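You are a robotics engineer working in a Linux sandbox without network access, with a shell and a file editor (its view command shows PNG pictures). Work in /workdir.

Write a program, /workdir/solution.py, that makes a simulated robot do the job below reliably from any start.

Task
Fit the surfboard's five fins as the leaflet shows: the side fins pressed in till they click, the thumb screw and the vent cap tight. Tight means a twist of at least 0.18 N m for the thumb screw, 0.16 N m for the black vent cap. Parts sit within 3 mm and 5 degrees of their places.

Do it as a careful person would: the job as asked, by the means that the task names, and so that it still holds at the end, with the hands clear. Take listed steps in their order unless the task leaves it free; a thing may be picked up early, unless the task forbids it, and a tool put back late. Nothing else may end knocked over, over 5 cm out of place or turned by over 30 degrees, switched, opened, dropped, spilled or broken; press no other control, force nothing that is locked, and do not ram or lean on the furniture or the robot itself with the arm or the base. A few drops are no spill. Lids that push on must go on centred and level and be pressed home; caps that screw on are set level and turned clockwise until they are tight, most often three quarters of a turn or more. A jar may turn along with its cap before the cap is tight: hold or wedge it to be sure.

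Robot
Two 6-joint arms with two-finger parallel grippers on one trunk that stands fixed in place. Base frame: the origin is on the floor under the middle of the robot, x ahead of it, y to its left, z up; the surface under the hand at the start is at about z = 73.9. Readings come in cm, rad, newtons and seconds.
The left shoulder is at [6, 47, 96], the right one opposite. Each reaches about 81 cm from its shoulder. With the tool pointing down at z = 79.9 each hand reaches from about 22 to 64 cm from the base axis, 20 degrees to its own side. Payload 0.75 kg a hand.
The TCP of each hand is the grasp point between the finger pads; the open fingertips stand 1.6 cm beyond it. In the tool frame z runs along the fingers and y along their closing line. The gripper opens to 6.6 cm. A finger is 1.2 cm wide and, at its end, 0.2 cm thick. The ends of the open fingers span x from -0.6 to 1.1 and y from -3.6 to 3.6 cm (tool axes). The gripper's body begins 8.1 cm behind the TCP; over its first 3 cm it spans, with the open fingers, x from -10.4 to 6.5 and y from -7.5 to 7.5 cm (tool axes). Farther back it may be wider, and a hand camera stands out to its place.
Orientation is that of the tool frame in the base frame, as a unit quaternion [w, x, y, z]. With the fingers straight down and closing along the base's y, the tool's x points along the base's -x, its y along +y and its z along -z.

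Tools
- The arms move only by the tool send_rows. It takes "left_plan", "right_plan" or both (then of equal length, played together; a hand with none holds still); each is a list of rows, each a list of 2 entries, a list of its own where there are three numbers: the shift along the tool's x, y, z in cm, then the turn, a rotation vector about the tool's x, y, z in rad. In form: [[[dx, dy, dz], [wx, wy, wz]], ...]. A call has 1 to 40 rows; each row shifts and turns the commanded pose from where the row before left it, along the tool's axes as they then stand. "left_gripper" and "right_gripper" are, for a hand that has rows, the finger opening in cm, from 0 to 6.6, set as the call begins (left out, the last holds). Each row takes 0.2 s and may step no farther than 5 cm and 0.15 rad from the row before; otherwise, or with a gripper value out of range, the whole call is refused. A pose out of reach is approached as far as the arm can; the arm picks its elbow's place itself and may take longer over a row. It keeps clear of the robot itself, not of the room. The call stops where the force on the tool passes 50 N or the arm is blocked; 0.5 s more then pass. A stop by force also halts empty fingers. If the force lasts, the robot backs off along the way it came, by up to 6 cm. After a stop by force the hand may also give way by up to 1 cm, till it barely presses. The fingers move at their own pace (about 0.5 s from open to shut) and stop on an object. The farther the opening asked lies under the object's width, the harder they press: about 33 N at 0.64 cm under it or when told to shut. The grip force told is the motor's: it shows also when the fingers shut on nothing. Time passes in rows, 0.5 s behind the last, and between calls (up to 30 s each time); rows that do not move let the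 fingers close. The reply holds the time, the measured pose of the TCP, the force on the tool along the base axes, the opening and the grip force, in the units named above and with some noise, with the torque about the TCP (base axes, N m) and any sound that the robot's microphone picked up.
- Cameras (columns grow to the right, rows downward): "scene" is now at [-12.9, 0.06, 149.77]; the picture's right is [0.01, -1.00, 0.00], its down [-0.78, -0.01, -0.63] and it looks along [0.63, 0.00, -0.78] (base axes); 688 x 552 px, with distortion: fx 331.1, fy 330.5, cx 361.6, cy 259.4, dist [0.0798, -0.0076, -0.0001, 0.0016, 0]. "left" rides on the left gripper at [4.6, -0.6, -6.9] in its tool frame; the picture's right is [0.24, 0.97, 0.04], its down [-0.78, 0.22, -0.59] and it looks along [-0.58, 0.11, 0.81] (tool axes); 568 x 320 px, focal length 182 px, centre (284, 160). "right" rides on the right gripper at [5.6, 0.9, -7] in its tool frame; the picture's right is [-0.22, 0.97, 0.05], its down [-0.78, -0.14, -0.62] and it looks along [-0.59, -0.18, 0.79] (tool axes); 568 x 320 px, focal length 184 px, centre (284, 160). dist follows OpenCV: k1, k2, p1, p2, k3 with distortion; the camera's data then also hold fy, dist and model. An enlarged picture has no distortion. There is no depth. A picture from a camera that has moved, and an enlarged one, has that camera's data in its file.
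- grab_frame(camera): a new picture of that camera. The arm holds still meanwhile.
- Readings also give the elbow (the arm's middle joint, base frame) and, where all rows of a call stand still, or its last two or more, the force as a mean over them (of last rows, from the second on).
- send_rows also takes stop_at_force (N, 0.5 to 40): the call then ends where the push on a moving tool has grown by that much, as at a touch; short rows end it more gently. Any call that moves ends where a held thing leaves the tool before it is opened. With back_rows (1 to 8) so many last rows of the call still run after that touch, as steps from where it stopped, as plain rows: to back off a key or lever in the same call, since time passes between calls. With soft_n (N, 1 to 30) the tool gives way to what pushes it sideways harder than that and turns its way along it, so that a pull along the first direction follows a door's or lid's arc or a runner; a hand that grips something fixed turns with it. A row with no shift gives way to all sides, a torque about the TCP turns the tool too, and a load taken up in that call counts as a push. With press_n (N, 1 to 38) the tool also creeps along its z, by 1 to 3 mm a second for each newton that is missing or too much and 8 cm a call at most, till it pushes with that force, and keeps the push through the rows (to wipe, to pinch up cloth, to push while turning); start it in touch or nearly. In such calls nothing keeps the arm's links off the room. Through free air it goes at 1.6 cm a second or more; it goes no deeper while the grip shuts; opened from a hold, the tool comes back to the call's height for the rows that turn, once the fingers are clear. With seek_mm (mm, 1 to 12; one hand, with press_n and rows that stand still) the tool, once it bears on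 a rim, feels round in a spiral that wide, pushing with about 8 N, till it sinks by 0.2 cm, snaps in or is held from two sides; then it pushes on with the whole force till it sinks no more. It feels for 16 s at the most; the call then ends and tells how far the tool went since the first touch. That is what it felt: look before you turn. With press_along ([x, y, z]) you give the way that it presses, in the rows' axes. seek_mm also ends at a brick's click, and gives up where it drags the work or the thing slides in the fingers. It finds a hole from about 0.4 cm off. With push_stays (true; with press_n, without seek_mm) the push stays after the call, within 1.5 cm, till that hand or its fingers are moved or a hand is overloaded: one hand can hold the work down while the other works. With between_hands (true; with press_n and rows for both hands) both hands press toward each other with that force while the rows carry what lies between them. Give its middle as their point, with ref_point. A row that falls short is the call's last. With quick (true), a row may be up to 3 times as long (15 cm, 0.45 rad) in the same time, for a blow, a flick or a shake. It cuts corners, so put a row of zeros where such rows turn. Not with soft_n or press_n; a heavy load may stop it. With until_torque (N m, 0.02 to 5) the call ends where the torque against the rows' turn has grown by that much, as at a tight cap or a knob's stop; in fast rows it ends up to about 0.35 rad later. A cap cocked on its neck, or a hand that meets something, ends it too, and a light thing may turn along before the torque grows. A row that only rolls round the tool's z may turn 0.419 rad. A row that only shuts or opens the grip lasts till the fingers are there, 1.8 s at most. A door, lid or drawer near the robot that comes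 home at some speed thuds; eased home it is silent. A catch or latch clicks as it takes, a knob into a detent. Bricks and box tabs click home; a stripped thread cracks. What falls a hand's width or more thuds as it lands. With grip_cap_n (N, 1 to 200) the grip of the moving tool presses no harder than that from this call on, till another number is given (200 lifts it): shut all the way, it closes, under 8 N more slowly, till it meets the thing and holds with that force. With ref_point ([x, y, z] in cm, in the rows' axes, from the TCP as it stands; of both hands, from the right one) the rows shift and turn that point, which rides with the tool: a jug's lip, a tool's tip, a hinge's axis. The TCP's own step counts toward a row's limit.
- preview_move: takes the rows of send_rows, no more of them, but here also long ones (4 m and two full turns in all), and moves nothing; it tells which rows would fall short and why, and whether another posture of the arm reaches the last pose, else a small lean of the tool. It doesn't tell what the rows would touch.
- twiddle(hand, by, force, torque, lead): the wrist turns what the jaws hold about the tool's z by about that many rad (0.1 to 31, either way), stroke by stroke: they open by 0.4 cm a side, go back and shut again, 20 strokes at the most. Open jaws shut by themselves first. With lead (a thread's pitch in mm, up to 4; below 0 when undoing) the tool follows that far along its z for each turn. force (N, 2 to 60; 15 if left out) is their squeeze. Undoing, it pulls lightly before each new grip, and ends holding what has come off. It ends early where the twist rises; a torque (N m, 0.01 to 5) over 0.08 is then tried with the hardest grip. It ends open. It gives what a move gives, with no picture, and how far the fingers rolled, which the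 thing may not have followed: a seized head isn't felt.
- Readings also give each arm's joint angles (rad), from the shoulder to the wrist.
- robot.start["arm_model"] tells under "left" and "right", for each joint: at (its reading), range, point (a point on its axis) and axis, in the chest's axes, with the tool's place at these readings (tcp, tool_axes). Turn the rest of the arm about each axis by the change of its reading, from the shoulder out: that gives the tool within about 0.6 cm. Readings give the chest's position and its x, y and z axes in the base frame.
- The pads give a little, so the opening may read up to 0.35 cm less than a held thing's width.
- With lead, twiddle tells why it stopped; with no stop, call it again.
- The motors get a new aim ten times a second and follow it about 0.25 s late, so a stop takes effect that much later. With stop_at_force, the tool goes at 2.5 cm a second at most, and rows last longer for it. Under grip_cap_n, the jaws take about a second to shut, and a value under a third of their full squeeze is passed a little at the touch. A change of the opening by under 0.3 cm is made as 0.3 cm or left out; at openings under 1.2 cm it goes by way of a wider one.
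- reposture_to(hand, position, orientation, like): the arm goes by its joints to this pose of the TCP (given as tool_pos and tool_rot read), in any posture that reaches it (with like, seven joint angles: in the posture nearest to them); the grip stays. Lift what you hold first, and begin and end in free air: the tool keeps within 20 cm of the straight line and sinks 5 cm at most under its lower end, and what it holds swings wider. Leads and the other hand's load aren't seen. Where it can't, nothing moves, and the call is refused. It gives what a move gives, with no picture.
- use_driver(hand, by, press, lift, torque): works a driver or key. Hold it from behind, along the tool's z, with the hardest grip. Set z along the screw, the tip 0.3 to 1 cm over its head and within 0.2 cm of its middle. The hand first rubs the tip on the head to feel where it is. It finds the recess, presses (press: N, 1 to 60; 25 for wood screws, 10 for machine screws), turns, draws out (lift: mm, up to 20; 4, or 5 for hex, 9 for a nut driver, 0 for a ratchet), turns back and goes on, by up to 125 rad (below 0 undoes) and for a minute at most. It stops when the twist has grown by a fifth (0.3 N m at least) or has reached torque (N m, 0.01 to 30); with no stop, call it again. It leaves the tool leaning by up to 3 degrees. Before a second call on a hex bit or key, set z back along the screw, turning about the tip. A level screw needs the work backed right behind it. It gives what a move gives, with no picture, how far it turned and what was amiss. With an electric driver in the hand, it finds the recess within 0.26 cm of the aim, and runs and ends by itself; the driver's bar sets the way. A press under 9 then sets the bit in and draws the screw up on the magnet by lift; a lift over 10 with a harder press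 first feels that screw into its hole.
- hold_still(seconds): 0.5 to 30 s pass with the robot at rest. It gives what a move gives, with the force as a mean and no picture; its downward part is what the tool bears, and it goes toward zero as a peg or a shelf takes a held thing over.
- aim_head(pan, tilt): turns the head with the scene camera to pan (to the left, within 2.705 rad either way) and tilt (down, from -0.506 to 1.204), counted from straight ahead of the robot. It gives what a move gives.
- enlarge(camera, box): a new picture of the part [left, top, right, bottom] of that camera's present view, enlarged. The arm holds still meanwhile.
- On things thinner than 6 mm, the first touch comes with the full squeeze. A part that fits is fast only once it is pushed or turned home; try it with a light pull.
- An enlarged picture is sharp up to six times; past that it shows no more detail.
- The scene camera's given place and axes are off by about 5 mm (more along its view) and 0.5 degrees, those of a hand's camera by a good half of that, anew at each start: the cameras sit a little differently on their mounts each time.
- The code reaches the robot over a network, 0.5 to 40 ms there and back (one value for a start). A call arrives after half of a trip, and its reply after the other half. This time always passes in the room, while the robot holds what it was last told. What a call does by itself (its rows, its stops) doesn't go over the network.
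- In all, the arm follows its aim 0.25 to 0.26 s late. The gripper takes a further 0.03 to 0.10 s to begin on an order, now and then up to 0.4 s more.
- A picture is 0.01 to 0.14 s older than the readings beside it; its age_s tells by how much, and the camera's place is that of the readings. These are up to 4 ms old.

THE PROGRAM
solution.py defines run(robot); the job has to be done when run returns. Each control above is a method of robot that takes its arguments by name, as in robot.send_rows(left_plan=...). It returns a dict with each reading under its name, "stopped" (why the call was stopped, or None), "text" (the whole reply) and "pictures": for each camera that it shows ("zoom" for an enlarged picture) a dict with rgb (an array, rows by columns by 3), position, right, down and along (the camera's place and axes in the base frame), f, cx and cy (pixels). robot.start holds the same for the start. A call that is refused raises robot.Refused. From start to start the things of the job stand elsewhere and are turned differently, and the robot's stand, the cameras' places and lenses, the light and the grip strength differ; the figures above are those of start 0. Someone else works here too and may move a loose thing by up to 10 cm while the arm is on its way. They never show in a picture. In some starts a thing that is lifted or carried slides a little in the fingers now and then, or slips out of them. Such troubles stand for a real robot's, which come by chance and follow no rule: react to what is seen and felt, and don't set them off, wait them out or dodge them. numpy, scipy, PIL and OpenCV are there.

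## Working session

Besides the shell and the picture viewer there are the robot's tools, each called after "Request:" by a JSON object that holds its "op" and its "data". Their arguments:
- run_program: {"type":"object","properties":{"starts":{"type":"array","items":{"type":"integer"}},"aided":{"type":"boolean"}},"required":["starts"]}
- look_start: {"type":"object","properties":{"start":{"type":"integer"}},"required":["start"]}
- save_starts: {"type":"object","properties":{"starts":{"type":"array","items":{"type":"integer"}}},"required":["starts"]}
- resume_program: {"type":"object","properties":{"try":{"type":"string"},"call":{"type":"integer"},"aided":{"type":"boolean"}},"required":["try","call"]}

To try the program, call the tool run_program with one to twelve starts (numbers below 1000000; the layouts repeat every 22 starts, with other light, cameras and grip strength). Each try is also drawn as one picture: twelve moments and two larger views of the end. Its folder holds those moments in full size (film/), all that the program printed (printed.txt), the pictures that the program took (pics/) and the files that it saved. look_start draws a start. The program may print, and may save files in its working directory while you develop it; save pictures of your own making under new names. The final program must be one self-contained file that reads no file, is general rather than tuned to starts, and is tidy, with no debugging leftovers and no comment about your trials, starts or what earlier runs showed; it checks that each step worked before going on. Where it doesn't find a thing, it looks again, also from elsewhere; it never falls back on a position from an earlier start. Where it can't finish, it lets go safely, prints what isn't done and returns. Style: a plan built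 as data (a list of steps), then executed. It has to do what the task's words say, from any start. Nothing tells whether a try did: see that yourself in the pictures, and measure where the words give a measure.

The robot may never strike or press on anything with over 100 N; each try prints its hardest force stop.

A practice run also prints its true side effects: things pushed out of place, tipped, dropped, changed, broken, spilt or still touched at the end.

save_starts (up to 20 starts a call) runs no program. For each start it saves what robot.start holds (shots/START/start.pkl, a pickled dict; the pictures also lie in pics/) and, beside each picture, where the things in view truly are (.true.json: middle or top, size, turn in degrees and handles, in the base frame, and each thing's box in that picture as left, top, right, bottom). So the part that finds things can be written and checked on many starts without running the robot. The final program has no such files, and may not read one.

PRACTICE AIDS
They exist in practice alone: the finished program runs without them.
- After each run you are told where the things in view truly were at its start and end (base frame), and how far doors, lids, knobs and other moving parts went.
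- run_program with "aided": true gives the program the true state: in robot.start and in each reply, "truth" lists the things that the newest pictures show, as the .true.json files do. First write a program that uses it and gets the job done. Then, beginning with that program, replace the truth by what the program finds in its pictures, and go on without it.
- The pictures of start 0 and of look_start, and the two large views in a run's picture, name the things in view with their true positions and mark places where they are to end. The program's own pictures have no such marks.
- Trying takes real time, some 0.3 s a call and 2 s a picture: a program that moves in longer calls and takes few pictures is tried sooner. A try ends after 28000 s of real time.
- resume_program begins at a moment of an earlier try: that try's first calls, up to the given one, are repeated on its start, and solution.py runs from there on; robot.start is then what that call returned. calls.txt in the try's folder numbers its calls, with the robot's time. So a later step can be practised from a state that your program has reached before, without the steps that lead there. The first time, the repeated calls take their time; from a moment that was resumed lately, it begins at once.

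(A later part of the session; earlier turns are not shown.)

View /workdir/pics/ov0.png

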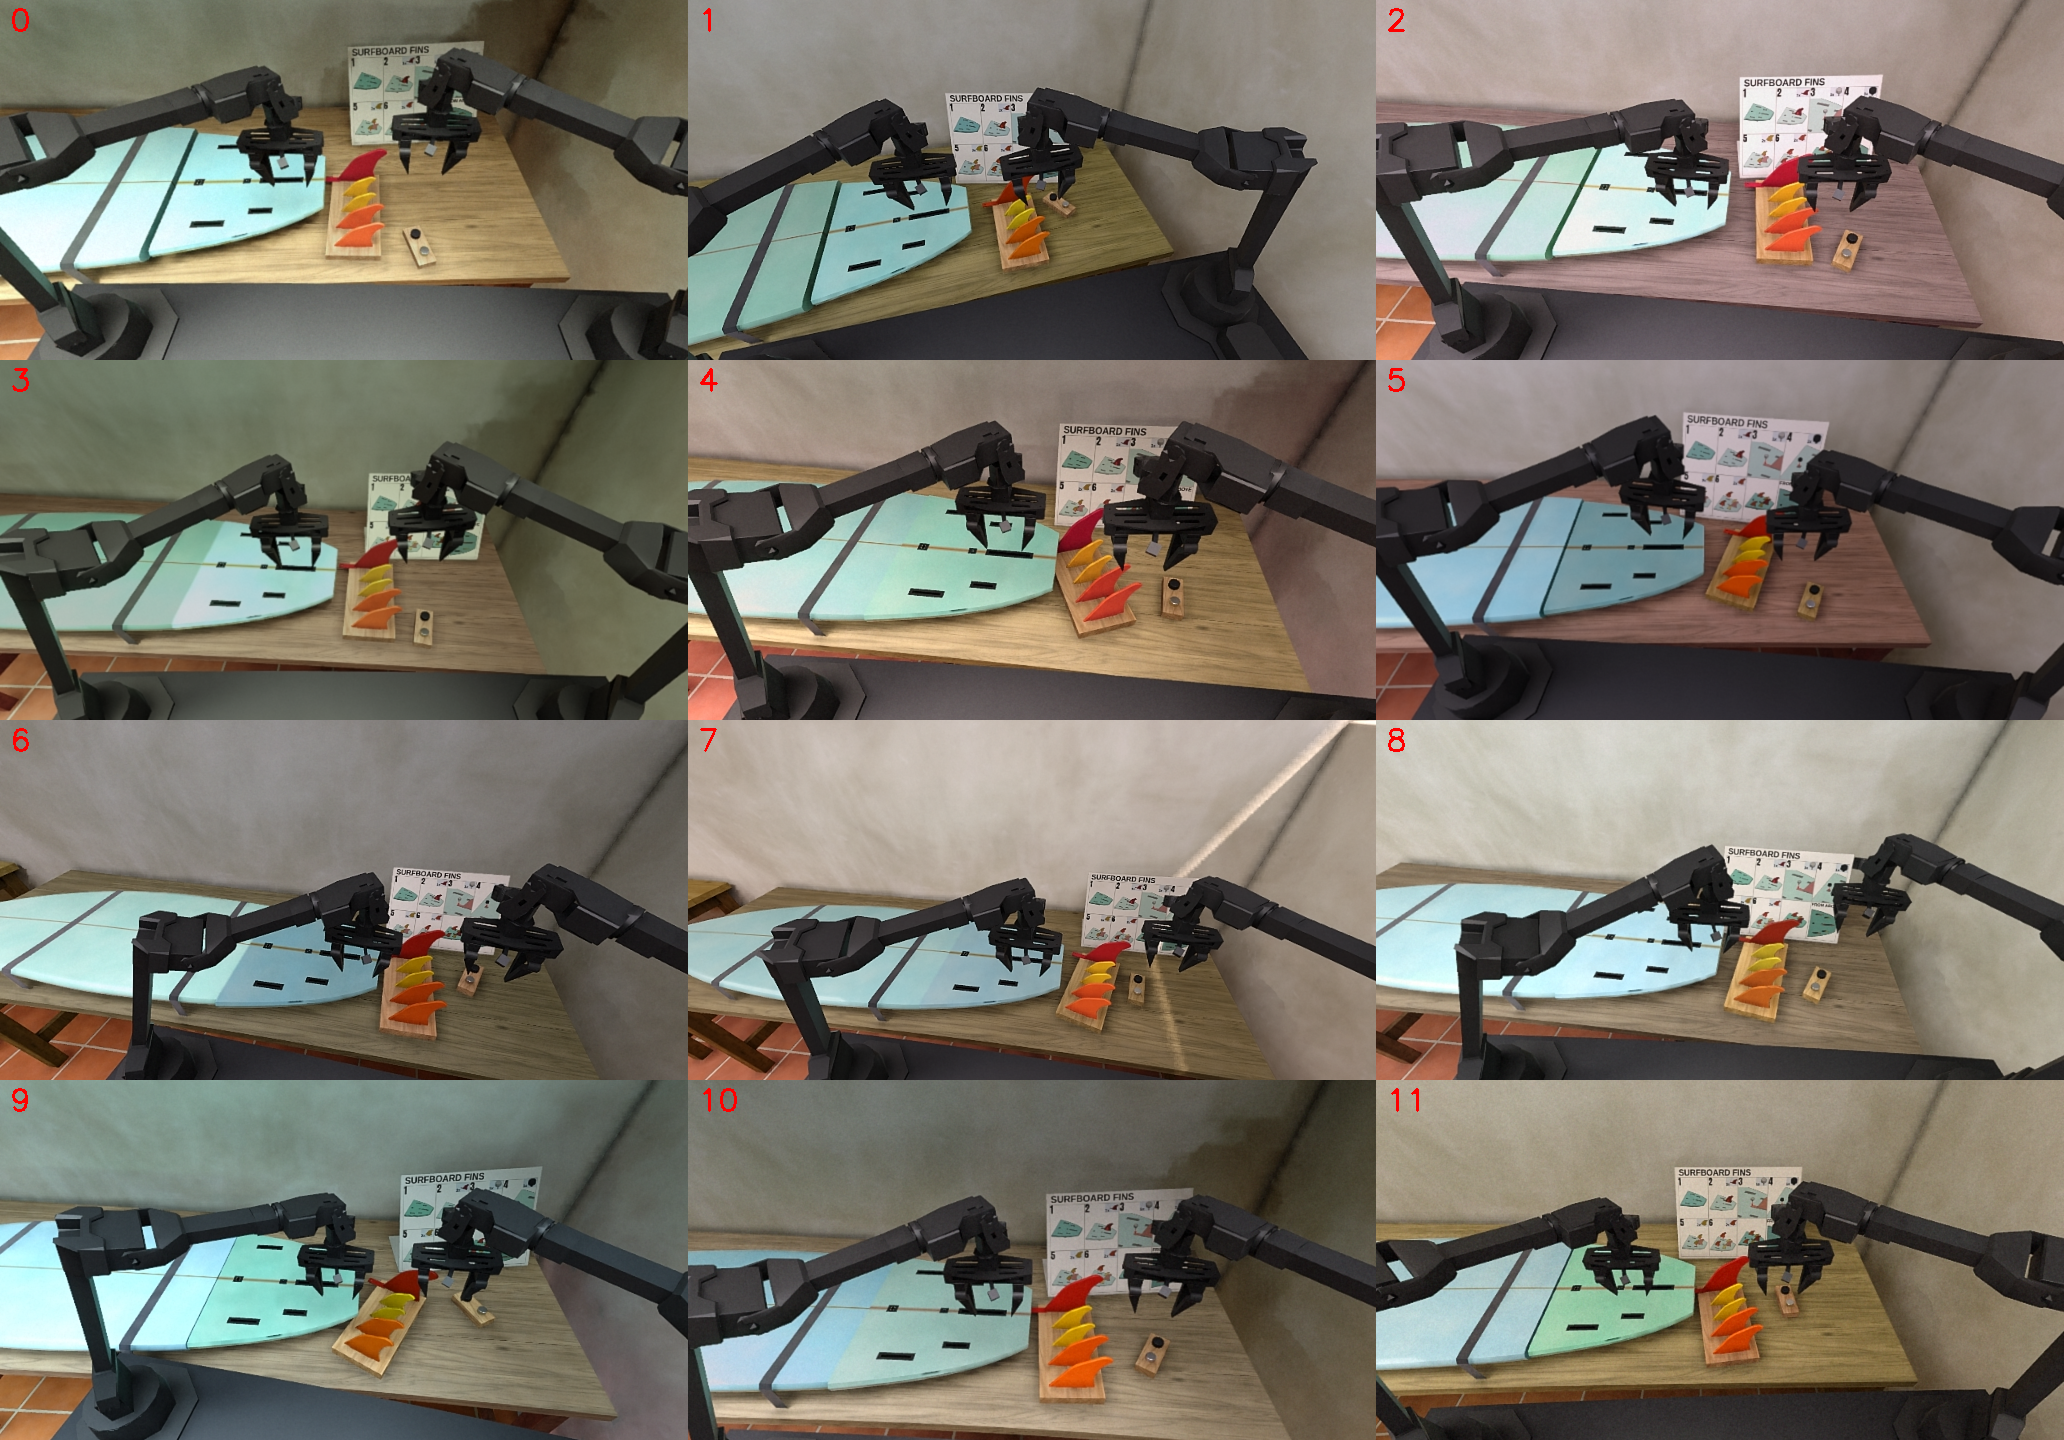

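View /workdir/pics/ov1.png

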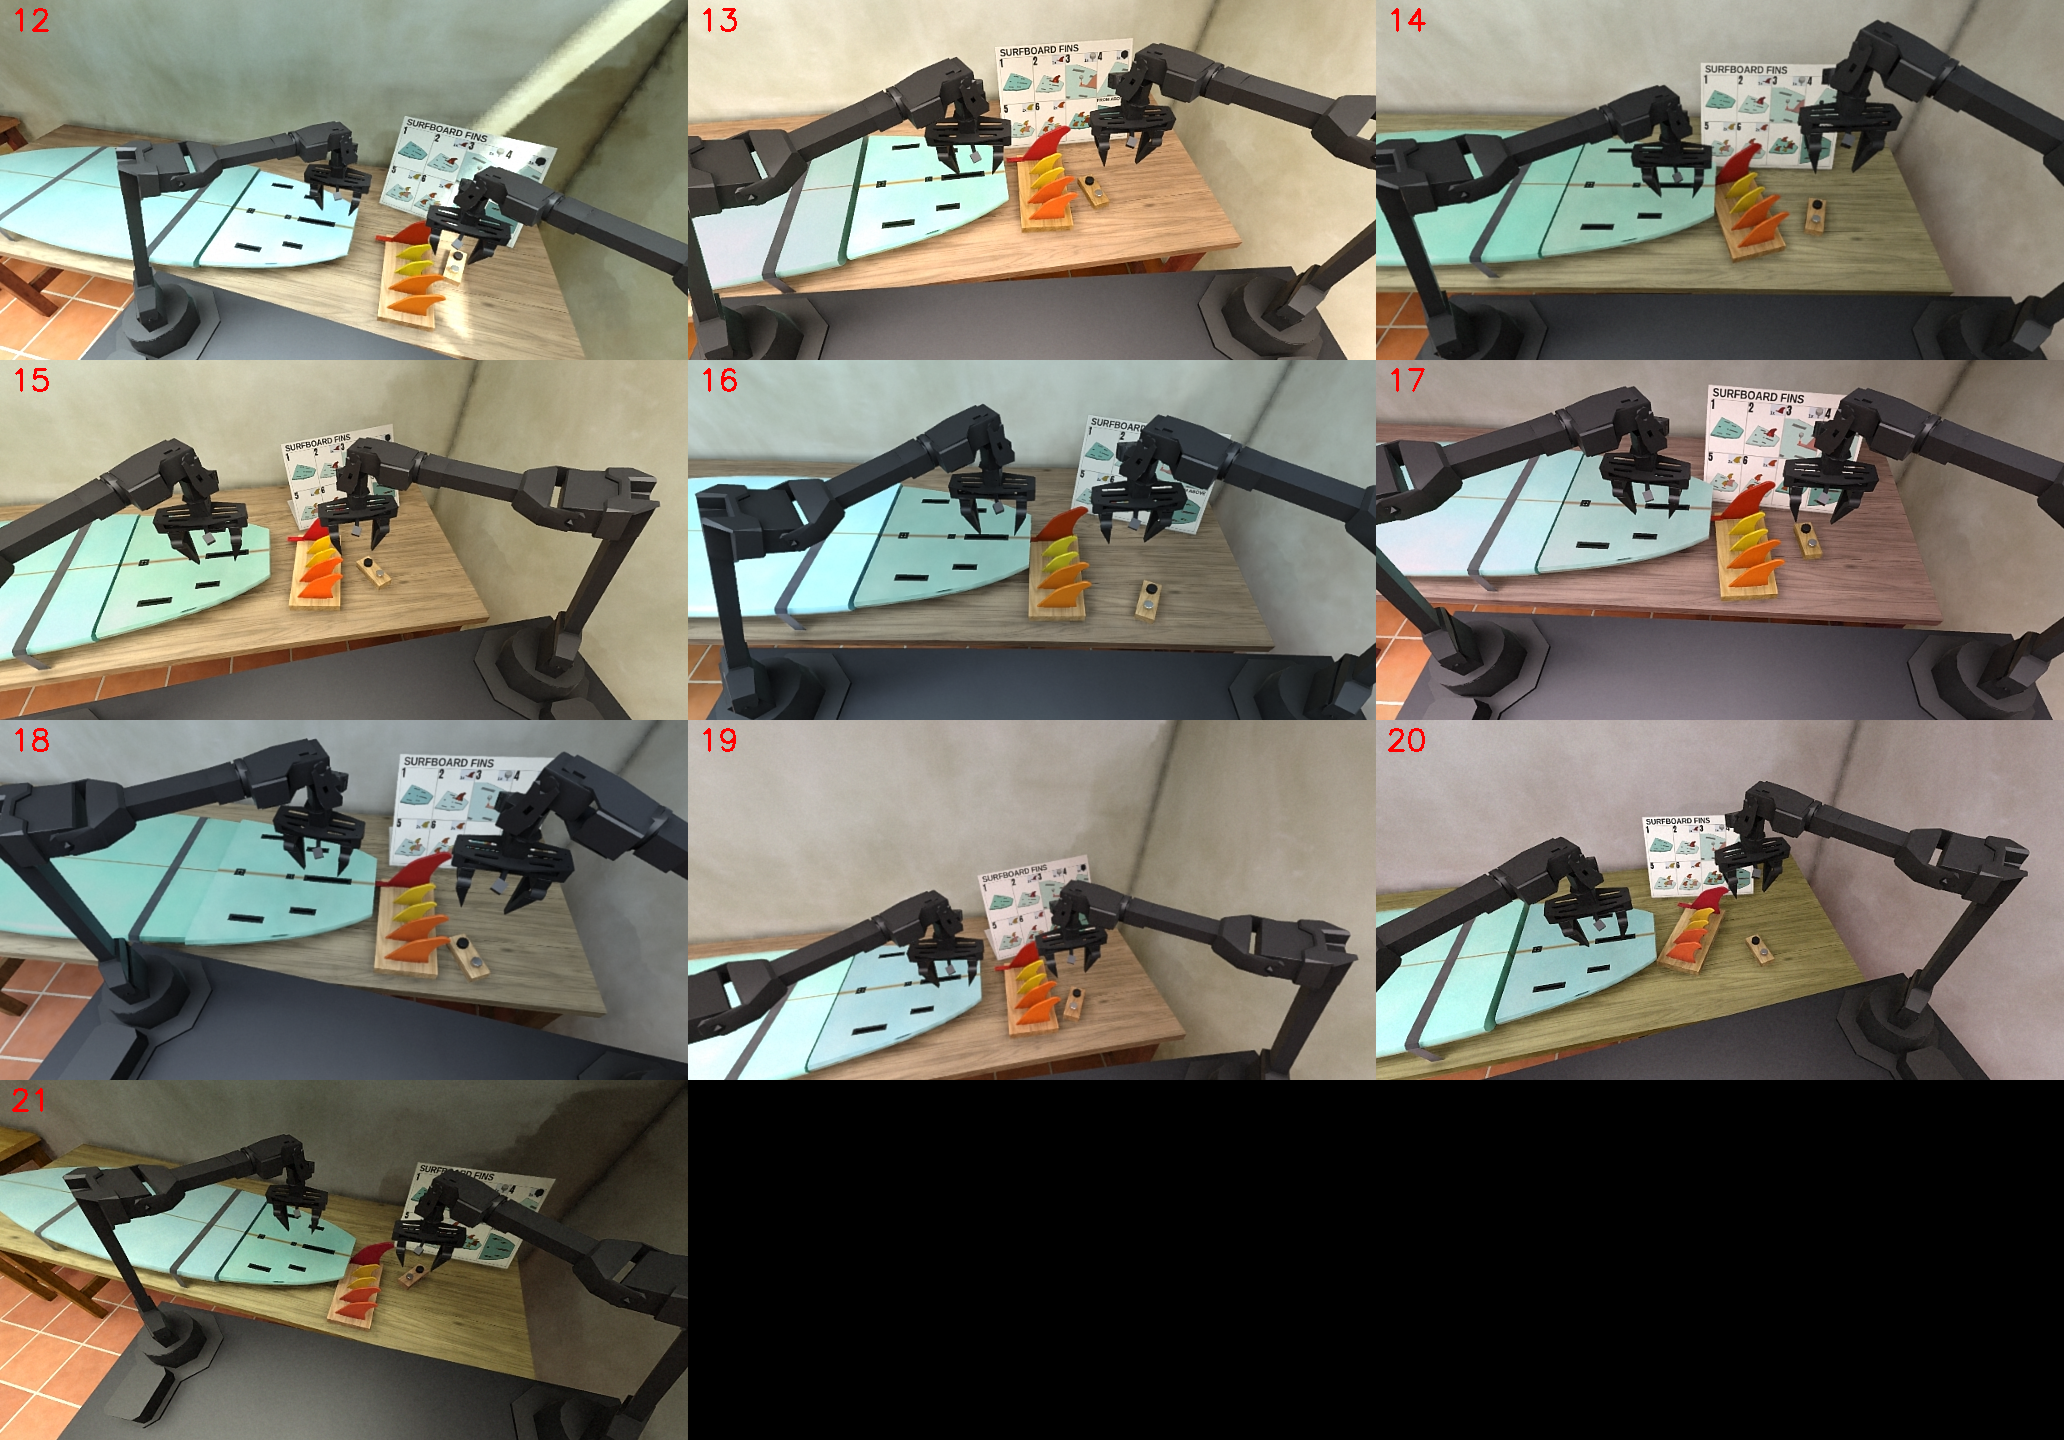

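```bash
cd /workdir; cat > solution.py <<'E'
import numpy as np, pickle, time
from scipy.spatial.transform import Rotation as Rot
def pose(r,h):
    q=r[h+'_tool_rot']; return np.array(r[h+'_tool_pos'],float),Rot.from_quat([q[1],q[2],q[3],q[0]]).as_matrix()
def rows(p,R,p1,R1,n):
    w=Rot.from_matrix(R.T@R1).as_rotvec()/n; d=(np.array(p1)-p)/n; out=[]
    for i in range(n):
        out.append([list(map(float,R.T@d)),list(map(float,w))]); R=R@Rot.from_rotvec(w).as_matrix()
    return out
def proj(c,P):
    d=np.array(P,float)-c['position']; x=d@c['right']/(d@c['along']); y=d@c['down']/(d@c['along'])
    k=c.get('dist',[0]*5); r2=x*x+y*y; g=1+k[0]*r2+k[1]*r2*r2
    return c['cx']+c['f']*x*g,c['cy']+c.get('fy',c['f'])*y*g
def run(robot):
    r=robot.start; log=[r]
    print(r['truth'])
    T={t['name']:t for t in r['truth']['things']} if isinstance(r['truth'],dict) else {t['name']:t for t in r['truth']}
    pl,Rl=pose(r,'left');pr,Rr=pose(r,'right')
    r=robot.send_rows(left_plan=rows(pl,Rl,[30,60,105],Rl,20),right_plan=rows(pr,Rr,[30,-52,105],Rr,20)); print(r['text'],r.keys(),r['pictures'].keys())
    log.append(r)
    r=robot.grab_frame(camera='scene'); c=r['pictures']['scene']; log.append(r); print(r['text'],r.keys(),r.get('truth'))
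    def zoom(P,w):
        u,v=proj(c,P); t=time.time()
        r=robot.enlarge(camera='scene',box=[int(u-w),int(v-w*.8),int(u+w),int(v+w*.8)]); log.append(r)
        z=r['pictures']['zoom']; print(r['text'],time.time()-t,{a:(b if a!='rgb' else b.shape) for a,b in z.items()})
    zoom([72,-17,89],85)
    for dy in (-10,10):
        for dz in (-7,6): zoom([72,-17+dy,88+dz],45)
    zoom(T['fin holder']['centre'],75)
    zoom(T['red centre fin']['centre'],45)
    zoom(T['screw holder']['centre'],30)
    zoom([52,30,80],100)
    zoom([52,22,80],45)
    zoom([52,38,80],45)
    zoom([40,30,80],55)
    pickle.dump(log,open('log.pkl','wb'))
E
```

```text
(no output)
```

Request:
{"op": "run_program", "data": {"starts": [0], "aided": true}}

```text
start 0: the program ran to its end; ended at 5 s after 14 calls; force stops 0; side effects: none; picture: runs/004_start0/film.png
truly, at the start (base frame, cm): red centre fin middle [54.3, 4.2, 81.8], turned -90.0 degrees; orange fin middle [31.4, 2.2, 80.9], turned -90.0 degrees; orange fin middle [37.0, 2.2, 80.9], turned -90.0 degrees; yellow fin middle [42.6, 2.5, 79.6], turned -90.0 degrees; yellow fin middle [48.2, 2.5, 79.6], turned -90.0 degrees; thumb screw middle [29.5, -14.4, 76.4], turned -139.0 degrees; black vent cap middle [34.9, -12.8, 76.4], turned 54.0 degrees; screw holder middle [32.2, -13.6, 75.0], turned -73.0 degrees; fin holder middle [42.6, 3.4, 75.1], turned -90.0 degrees
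truly, at the end (base frame, cm): red centre fin middle [54.3, 4.2, 81.8], turned -90.0 degrees; orange fin middle [31.4, 2.2, 80.9], turned -90.0 degrees; orange fin middle [37.0, 2.2, 80.9], turned -90.0 degrees; yellow fin middle [42.6, 2.5, 79.6], turned -90.0 degrees; yellow fin middle [48.2, 2.5, 79.6], turned -90.0 degrees; thumb screw middle [29.5, -14.4, 76.4], turned -139.0 degrees; black vent cap middle [34.9, -12.8, 76.4], turned 54.0 degrees
, -0.6261]), 'along': array([ 0.626 ,  0.0046, -0.7798]), 'f': 2550.1, 'cx': 142.8, 'cy': 1099.7, 'age_s': 0.1, 'rgb': (548, 688, 3)}
4.57 times; it has an f, cx and cy of its own 0.49404311180114746 {'position': array([-1.2900e+01,  6.0000e-02,  1.4977e+02]), 'right': array([ 0.0074, -1.    ,  0.    ]), 'down': array([-0.7798, -0.0058, -0.6261]), 'along': array([ 0.626 ,  0.0046, -0.7798]), 'f': 1512.6, 'cx': 392.2, 'cy': 221.0, 'age_s': 0.106, 'rgb': (548, 688, 3)}
7.62 times; it has an f, cx and cy of its own 0.5054416656494141 {'position': array([-1.2900e+01,  6.0000e-02,  1.4977e+02]), 'right': array([ 0.0074, -1.    ,  0.    ]), 'down': array([-0.7798, -0.0058, -0.6261]), 'along': array([ 0.626 ,  0.0046, -0.7798]), 'f': 2522.3, 'cx': 447.1, 'cy': 535.3, 'age_s': 0.093, 'rgb': (548, 688, 3)}
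11.43 times; it has an f, cx and cy of its own 0.5557241439819336 {'position': array([-1.2900e+01,  6.0000e-02,  1.4977e+02]), 'right': array([ 0.0074, -1.    ,  0.    ]), 'down': array([-0.7798, -0.0058, -0.6261]), 'along': array([ 0.626 ,  0.0046, -0.7798]), 'f': 3785.5, 'cx': -263.0, 'cy': -234.5, 'age_s': 0.089, 'rgb': (548, 688, 3)}
3.44 times; it has an f, cx and cy of its own 0.5317227840423584 {'position': array([-1.2900e+01,  6.0000e-02,  1.4977e+02]), 'right': array([ 0.0074, -1.    ,  0.    ]), 'down': array([-0.7798, -0.0058, -0.6261]), 'along': array([ 0.626 ,  0.0046, -0.7798]), 'f': 1138.1, 'cx': 691.4, 'cy': 360.1, 'age_s': 0.086, 'rgb': (548, 688, 3)}
7.62 times; it has an f, cx and cy of its own 0.48839378356933594 {'position': array([-1.2900e+01,  6.0000e-02,  1.4977e+02]), 'right': array([ 0.0074, -1.    ,  0.    ]), 'down': array([-0.7798, -0.0058, -0.6261]), 'along': array([ 0.626 ,  0.0046, -0.7798]), 'f': 2522.3, 'cx': 915.6, 'cy': 467.2, 'age_s': 0.092, 'rgb': (548, 688, 3)}
7.64 times; it has an f, cx and cy of its own 0.5578789710998535 {'position': array([-1.2900e+01,  6.0000e-02,  1.4977e+02]), 'right': array([ 0.0074, -1.    ,  0.    ]), 'down': array([-0.7798, -0.0058, -0.6261]), 'along': array([ 0.626 ,  0.0046, -0.7798]), 'f': 2530.9, 'cx': 1342.6, 'cy': 466.9, 'age_s': 0.112, 'rgb': (548, 688, 3)}
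6.24 times; it has an f, cx and cy of its own 0.5065984725952148 {'position': array([-1.2900e+01,  6.0000e-02,  1.4977e+02]), 'right': array([ 0.0074, -1.    ,  0.    ]), 'down': array([-0.7798, -0.0058, -0.6261]), 'along': array([ 0.626 ,  0.0046, -0.7798]), 'f': 2064.5, 'cx': 1042.9, 'cy': 226.7, 'age_s': 0.085, 'rgb': (548, 688, 3)}
```

```bash
cd /workdir; ls runs/004_start0 runs/004_start0/*/; head -c 7000 runs/004_start0/printed.txt; cat runs/004_start0/calls.txt | cut -c1-200
```

```text
runs/004_start0:
calls.txt
film
film.png
log.pkl
pics
printed.txt
solution.py

runs/004_start0/film/:
00_0s.png
01_0s.png
02_0s.png
03_5s.png
04_5s.png
05_5s.png
06_5s.png
07_5s.png
08_5s.png
09_5s.png
10_5s.png
11_5s.png

runs/004_start0/pics/:
000_left.json
000_left.png
000_right.json
000_right.png
000_scene.json
000_scene.png
002_scene.json
002_scene.png
003_zoom.json
003_zoom.png
004_zoom.json
004_zoom.png
005_zoom.json
005_zoom.png
006_zoom.json
006_zoom.png
007_zoom.json
007_zoom.png
008_zoom.json
008_zoom.png
009_zoom.json
009_zoom.png
010_zoom.json
010_zoom.png
011_zoom.json
011_zoom.png
012_zoom.json
012_zoom.png
013_zoom.json
013_zoom.png
014_zoom.json
014_zoom.png
[{'name': 'red centre fin', 'centre': [54.3, 4.2, 81.8], 'size': [19.0, 1.7, 14.0], 'yaw': -90.0, 'tilt': 0, 'foot_top_z': [74.9, 88.8]}, {'name': 'orange fin', 'centre': [31.4, 2.2, 80.9], 'size': [12.6, 0.6, 11.7], 'yaw': -90.0, 'tilt': 0, 'foot_top_z': [75.0, 86.7]}, {'name': 'orange fin', 'centre': [37.0, 2.2, 80.9], 'size': [12.6, 0.6, 11.7], 'yaw': -90.0, 'tilt': 0, 'foot_top_z': [75.0, 86.7]}, {'name': 'yellow fin', 'centre': [42.6, 2.5, 79.6], 'size': [9.6, 0.6, 9.2], 'yaw': -90.0, 'tilt': 0, 'foot_top_z': [75.0, 84.2]}, {'name': 'yellow fin', 'centre': [48.2, 2.5, 79.6], 'size': [9.6, 0.6, 9.2], 'yaw':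 -90.0, 'tilt': 0, 'foot_top_z': [75.0, 84.2]}, {'name': 'thumb screw', 'centre': [29.5, -14.4, 76.4], 'size': [2.3, 2.3, 3.0], 'yaw': -139.0, 'tilt': 0, 'foot_top_z': [74.9, 77.9]}, {'name': 'black vent cap', 'centre': [34.9, -12.8, 76.4], 'size': [2.6, 2.6, 2.4], 'yaw': 54.0, 'tilt': 0, 'foot_top_z': [75.1, 77.6]}, {'name': 'screw holder', 'centre': [32.2, -13.6, 75.0], 'size': [4.7, 11.2, 2.2], 'yaw': -73.0, 'tilt': 0, 'foot_top_z': [73.9, 76.2]}, {'name': 'fin holder', 'centre': [42.6, 3.4, 75.1], 'size': [14.1, 28.1, 2.4], 'yaw': -90.0, 'tilt': 0, 'foot_top_z': [73.9, 76.4]}]
clock: 4.5
left_tool_pos: [29.88, 59.76, 104.55]
left_tool_rot: [-0.007, 0.0, 1.0, -0.007]
left_contact_force: [-3.0, -2.1, -2.4]
left_ft_torque: [0.04, -0.14, 0.0]
left_width: 6.59
left_finger_force: 0.0
left_joint angles: [-0.494, -0.278, 0.0, 1.913, 0.005, 1.524, -0.496]
left_elbow: [3.79, 45.81, 126.52]
right_tool_pos: [29.95, -52.01, 104.81]
right_tool_rot: [-0.005, -0.002, 1.0, 0.002]
right_contact_force: [1.6, -0.8, 0.4]
right_ft_torque: [-0.05, -0.13, -0.03]
right_width: 6.59
right_finger_force: 0.1
right_joint angles: [-0.206, -0.37, 0.0, 1.986, 0.0, 1.538, -0.209]
right_elbow: [0.8, -45.91, 126.08]
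left joints allow a turn about the tool's z of: [2.443, -3.491]
right joints allow a turn about the tool's z of: [3.142, -2.793]
chest position: [0.0, -0.0, 95.99]
chest axes: [[1.0, 0.0, 0.0], [0.0, 1.0, 0.0], [0.0, 0.0, 1.0]]
head pan, tilt: [0.007, 0.894] dict_keys(['stopped', 'text', 'clock', 'left_tool_pos', 'left_tool_rot', 'left_contact_force', 'left_ft_torque', 'left_width', 'left_finger_force', 'left_joint angles', 'left_elbow', 'right_tool_pos', 'right_tool_rot', 'right_contact_force', 'right_ft_torque', 'right_width', 'right_finger_force', 'right_joint angles', 'right_elbow', "left joints allow a turn about the tool's z of", "right joints allow a turn about the tool's z of", 'chest position', 'chest axes', 'head pan, tilt', 'truth', 'pictures']) dict_keys([])
taken dict_keys(['stopped', 'text', 'taken', 'truth', 'pictures']) [{'name': 'red centre fin', 'centre': [54.3, 4.2, 81.8], 'size': [19.0, 1.7, 14.0], 'yaw': -90.0, 'tilt': 0, 'foot_top_z': [74.9, 88.8]}, {'name': 'orange fin', 'centre': [31.4, 2.2, 80.9], 'size': [12.6, 0.6, 11.7], 'yaw': -90.0, 'tilt': 0, 'foot_top_z': [75.0, 86.7]}, {'name': 'orange fin', 'centre': [37.0, 2.2, 80.9], 'size': [12.6, 0.6, 11.7], 'yaw': -90.0, 'tilt': 0, 'foot_top_z': [75.0, 86.7]}, {'name': 'yellow fin', 'centre': [42.6, 2.5, 79.6], 'size': [9.6, 0.6, 9.2], 'yaw': -90.0, 'tilt': 0, 'foot_top_z': [75.0, 84.2]}, {'name': 'yellow fin', 'centre': [48.2, 2.5, 79.6], 'size': [9.6, 0.6, 9.2], 'yaw': -90.0, 'tilt': 0, 'foot_top_z': [75.0, 84.2]}, {'name': 'thumb screw', 'centre': [29.5, -14.4, 76.4], 'size': [2.3, 2.3, 3.0], 'yaw': -139.0, 'tilt': 0, 'foot_top_z': [74.9, 77.9]}, {'name': 'black vent cap', 'centre': [34.9, -12.8, 76.4], 'size': [2.6, 2.6, 2.4], 'yaw': 54.0, 'tilt': 0, 'foot_top_z': [75.1, 77.6]}]
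4.10 times; it has an f, cx and cy of its own 0.5145294666290283 {'position': array([-1.2900e+01,  6.0000e-02,  1.4977e+02]), 'right': array([ 0.0074, -1.    ,  0.    ]), 'down': array([-0.7798, -0.0058, -0.6261]), 'along': array([ 0.626 ,  0.0046, -0.7798]), 'f': 1356.3, 'cx': 109.5, 'cy': 650.4, 'age_s': 0.103, 'rgb': (548, 688, 3)}
7.65 times; it has an f, cx and cy of its own 0.5640420913696289 {'position': array([-1.2900e+01,  6.0000e-02,  1.4977e+02]), 'right': array([ 0.0074, -1.    ,  0.    ]), 'down': array([-0.7798, -0.0058, -0.6261]), 'along': array([ 0.626 ,  0.0046, -0.7798]), 'f': 2533.7, 'cx': -308.3, 'cy': 822.9, 'age_s': 0.1, 'rgb': (548, 688, 3)}
7.70 times; it has an f, cx and cy of its own 0.4513881206512451 {'position': array([-1.2900e+01,  6.0000e-02,  1.4977e+02]), 'right': array([ 0.0074, -1.    ,  0.    ]), 'down': array([-0.7798, -0.0058, -0.6261]), 'along': array([ 0.626 ,  0.0046, -0.7798]), 'f': 2551.1, 'cx': -377.3, 'cy': 1096.2, 'age_s': 0.096, 'rgb': (548, 688, 3)}
7.67 times; it has an f, cx and cy of its own 0.5171244144439697 {'position': array([-1.2900e+01,  6.0000e-02,  1.4977e+02]), 'right': array([ 0.0074, -1.    ,  0.    ]), 'down': array([-0.7798, -0.0058, -0.6261]), 'along': array([ 0.626 ,  0.0046, -0.7798]), 'f': 2539.5, 'cx': 165.8, 'cy': 826.1, 'age_s': 0.103, 'rgb': (548, 688, 3)}
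7.70 times; it has an f, cx and cy of its own 0.4982430934906006 {'position': array([-1.2900e+01,  6.0000e-02,  1.4977e+02]), 'right': array([ 0.0074, -1.    ,  0.    ]), 'down': array([-0.7798, -0.0058, -0.6261]), 'along': array([ 0.626 ,  0.0046, -0.7798]), 'f': 2550.1, 'cx': 142.8, 'cy': 1099.7, 'age_s': 0.1, 'rgb': (548, 688, 3)}
4.57 times; it has an f, cx and cy of its own 0.49404311180114746 {'position': array([-1.2900e+01,  6.0000e-02,  1.4977e+02]), 'right': array([ 0.0074, -1.    ,  0.    ]), 'down': array([-0.7798, -0.0058, -0.6261]), 'along': array([ 0.626 ,  0.0046, -0.7798]), 'f': 1512.6, 'cx': 392.2, 'cy': 221.0, 'age_s': 0.106, 'rgb': (548, 688, 3)}
7.62 times; it has an f, cx and cy of its own 0.5054416656494141 {'position': array([-1.2900e+01,  6.0000e-02,  1.4977e+02]), 'right': array([ 0.0074, -1.    ,  0.    ]), 'down': array([-0.7798, -0.0058, -0.6261]), 'along': array([ 0.626 ,  0.0046, -0.7798]), 'f': 2522.3, 'cx': 447.1, 'cy': 535.3, 'age_s': 0.093, 'rgb': (548, 688, 3)}
11.43 times; it has an f, cx and cy of its own 0.5557241439819336 {'position': array([-1.2900e+01,  6.0000e-02,  1.4977e+02]), 'right': array([ 0.0074, -1.    ,  0.    ]), 'down': array([-0.7798, -0.0058, -0.6261]), 'along': array([ 0.626 ,  0.0046, -0.7798]), 'f': 3785.5, 'cx': -263.0, 'cy': -234.5, 'age_s': 0.089, 'rgb': (548, 688, 3)}
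3.44 times; it has an f, cx and cy of its own 0.5317227840423584 {'position': array([-1.2900e+01,  6.0000e-02,  1.4977e+02]), 'right': array([ 0.0074, -1.    ,  0.    ]), 'down': array([-0.7798, -0.0058, -0.6261]), 'along': array([ 0.626 ,  0.0046, -0.7798]), 'f': 1138.1, 'cx': 691.4, 'cy': 360.1, 'age_s': 0.086, 'rgb': (548, 688, 3)}
7.62 times; it has an f, cx and cy of its own 0.48839378356933594 {'position': array([-1.2900e+01,  6.0000e-02,  1.4977e+02]), 'right': array([ 0.0074, -1.    ,  0.    ]), 'down': array([-0.7798, -0.0058, -0.6261]), 'along': array([ 0.626 ,  0.0046, -0.7798]), 'f': 2522.3, 'cx': 915.6, 'cy': 467.2, 'age_s': 0.092, 'rgb': (548, 688, 3)}
7.64 times; it has1 4.5 s send_rows
2 4.6 s grab_frame
3 4.6 s enlarge
4 4.6 s enlarge
5 4.7 s enlarge
6 4.7 s enlarge
7 4.7 s enlarge
8 4.8 s enlarge
9 4.8 s enlarge
10 4.8 s enlarge
11 4.8 s enlarge
12 4.9 s enlarge
13 4.9 s enlarge
14 5.0 s enlarge
```

View /workdir/runs/004_start0/film.png

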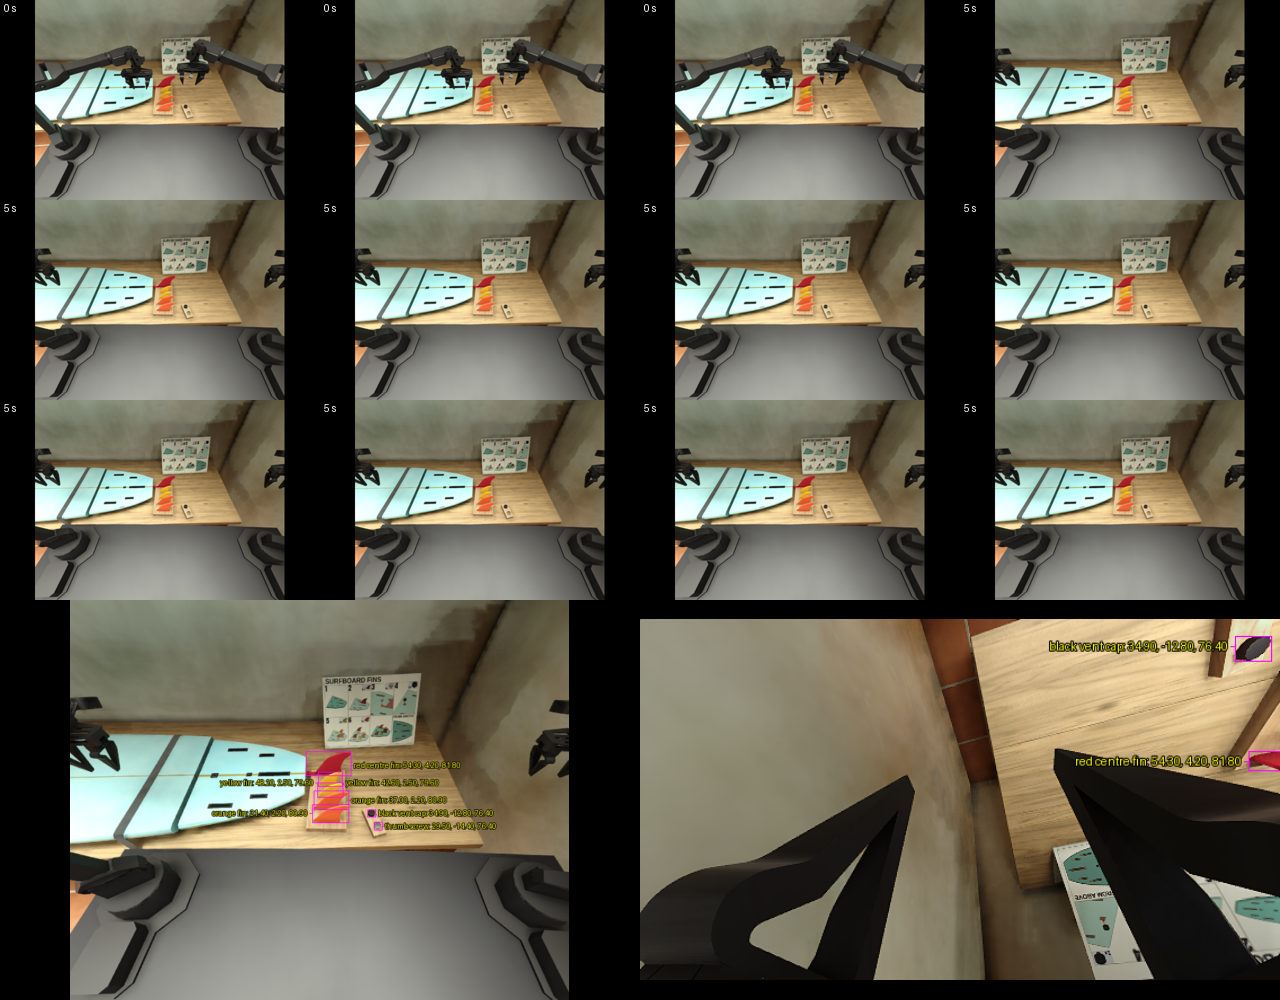

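```bash
cd /workdir; cat > dev/mont.py <<'E'
import sys,cv2,numpy as np
# mont.py out cols scale files...
out,cols,sc=sys.argv[1],int(sys.argv[2]),float(sys.argv[3])
ims=[]
for f in sys.argv[4:]:
    im=cv2.imread(f); im=cv2.resize(im,None,fx=sc,fy=sc,interpolation=cv2.INTER_AREA if sc<1 else cv2.INTER_CUBIC)
    p=f.split('/'); lab=(p[1][:16]+' ' if p[0]=='runs' else '')+p[-1][:-4]
    cv2.putText(im,lab,(3,12),0,0.4,(255,0,255),1); ims.append(im)
H=max(i.shape[0] for i in ims);W=max(i.shape[1] for i in ims)
ims=[cv2.copyMakeBorder(i,0,H-i.shape[0],0,W-i.shape[1],0) for i in ims]
while len(ims)%cols: ims.append(ims[0]*0)
cv2.imwrite(out,np.vstack([np.hstack(ims[i:i+cols]) for i in range(0,len(ims),cols)]))
E
P=runs/004_start0/pics; python dev/mont.py pics/a.png 2 1 $P/007_zoom.png $P/005_zoom.png $P/006_zoom.png $P/004_zoom.png; python dev/mont.py pics/b.png 3 0.9 $P/008_zoom.png $P/009_zoom.png $P/010_zoom.png $P/011_zoom.png $P/012_zoom.png $P/013_zoom.png
```

```text
(no output)
```

View /workdir/pics/a.png

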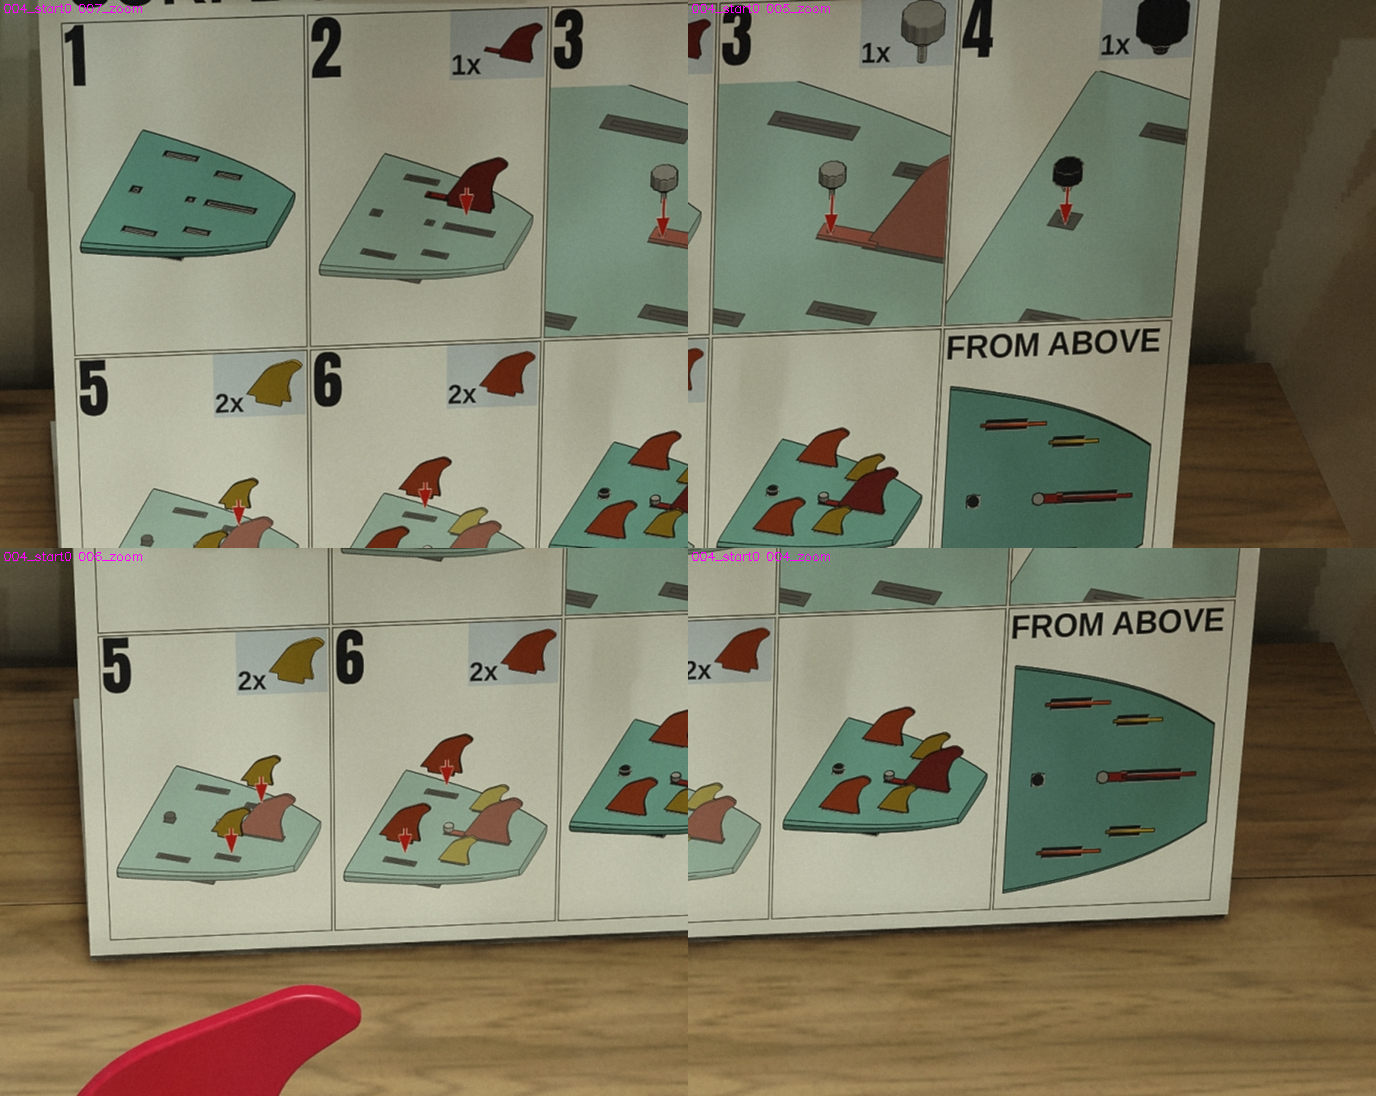

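View /workdir/pics/b.png

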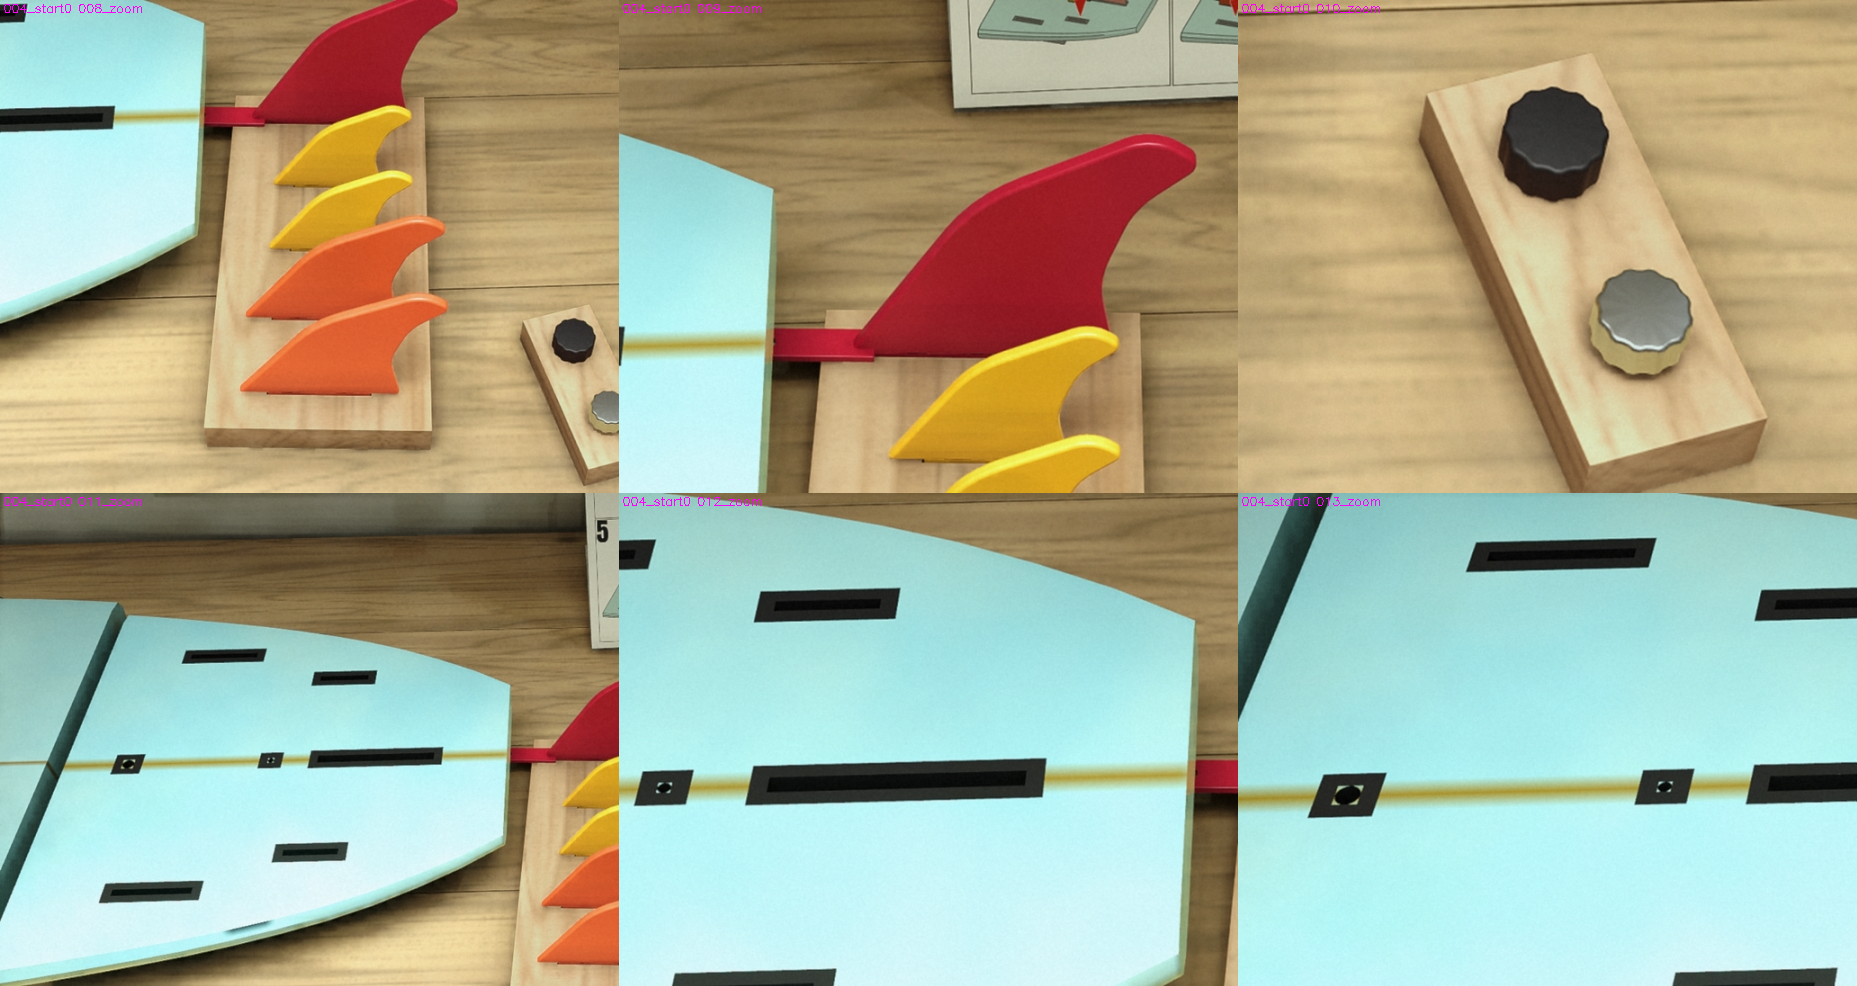

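```bash
cd /workdir; cat > solution.py <<'E'
import numpy as np, pickle, time, cv2
from scipy.spatial.transform import Rotation as Rot
def pose(r,h):
    q=r[h+'_tool_rot']; return np.array(r[h+'_tool_pos'],float),Rot.from_quat([q[1],q[2],q[3],q[0]]).as_matrix()
def rows(p,R,p1,R1,n):
    w=Rot.from_matrix(R.T@R1).as_rotvec()/n; d=(np.array(p1)-p)/n; out=[]
    for i in range(n):
        out.append([list(map(float,R.T@d)),list(map(float,w))]); R=R@Rot.from_rotvec(w).as_matrix()
    return out
def proj(c,P):
    d=np.array(P,float)-c['position']; x=d@c['right']/(d@c['along']); y=d@c['down']/(d@c['along'])
    k=c.get('dist',[0]*5); r2=x*x+y*y; g=1+k[0]*r2+k[1]*r2*r2
    return c['cx']+c['f']*x*g,c['cy']+c.get('fy',c['f'])*y*g
def run(robot):
    r=robot.start; log=[r]
    T={t['name']:t for t in r['truth']}
    pl,Rl=pose(r,'left');pr,Rr=pose(r,'right')
    r=robot.send_rows(left_plan=rows(pl,Rl,[28,58,108],Rl,20),right_plan=rows(pr,Rr,[28,-42,108],Rr,20))
    log.append(r)
    log.append(robot.aim_head(pan=0.1,tilt=0.85))
    r=robot.grab_frame(camera='scene'); c=r['pictures']['scene']; log.append(r)
    def zoom(P,w):
        u,v=proj(c,P); t=time.time()
        r=robot.enlarge(camera='scene',box=[int(u-w),int(v-w*.8),int(u+w),int(v+w*.8)]); log.append(r)
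    zoom([74,-14,89],100)
    zoom(np.array(T['fin holder']['centre'])+[0,0,4],80)
    zoom(T['red centre fin']['centre'],56)
    zoom(T['orange fin']['centre'],56)
    zoom(T['screw holder']['centre'],45)
    zoom([52,27,80],100)
    for x in (45,60):
        for y in (18,36): zoom([x,y,80],57)
    pickle.dump(log,open('log.pkl','wb'))
E
```

```text
(no output)
```

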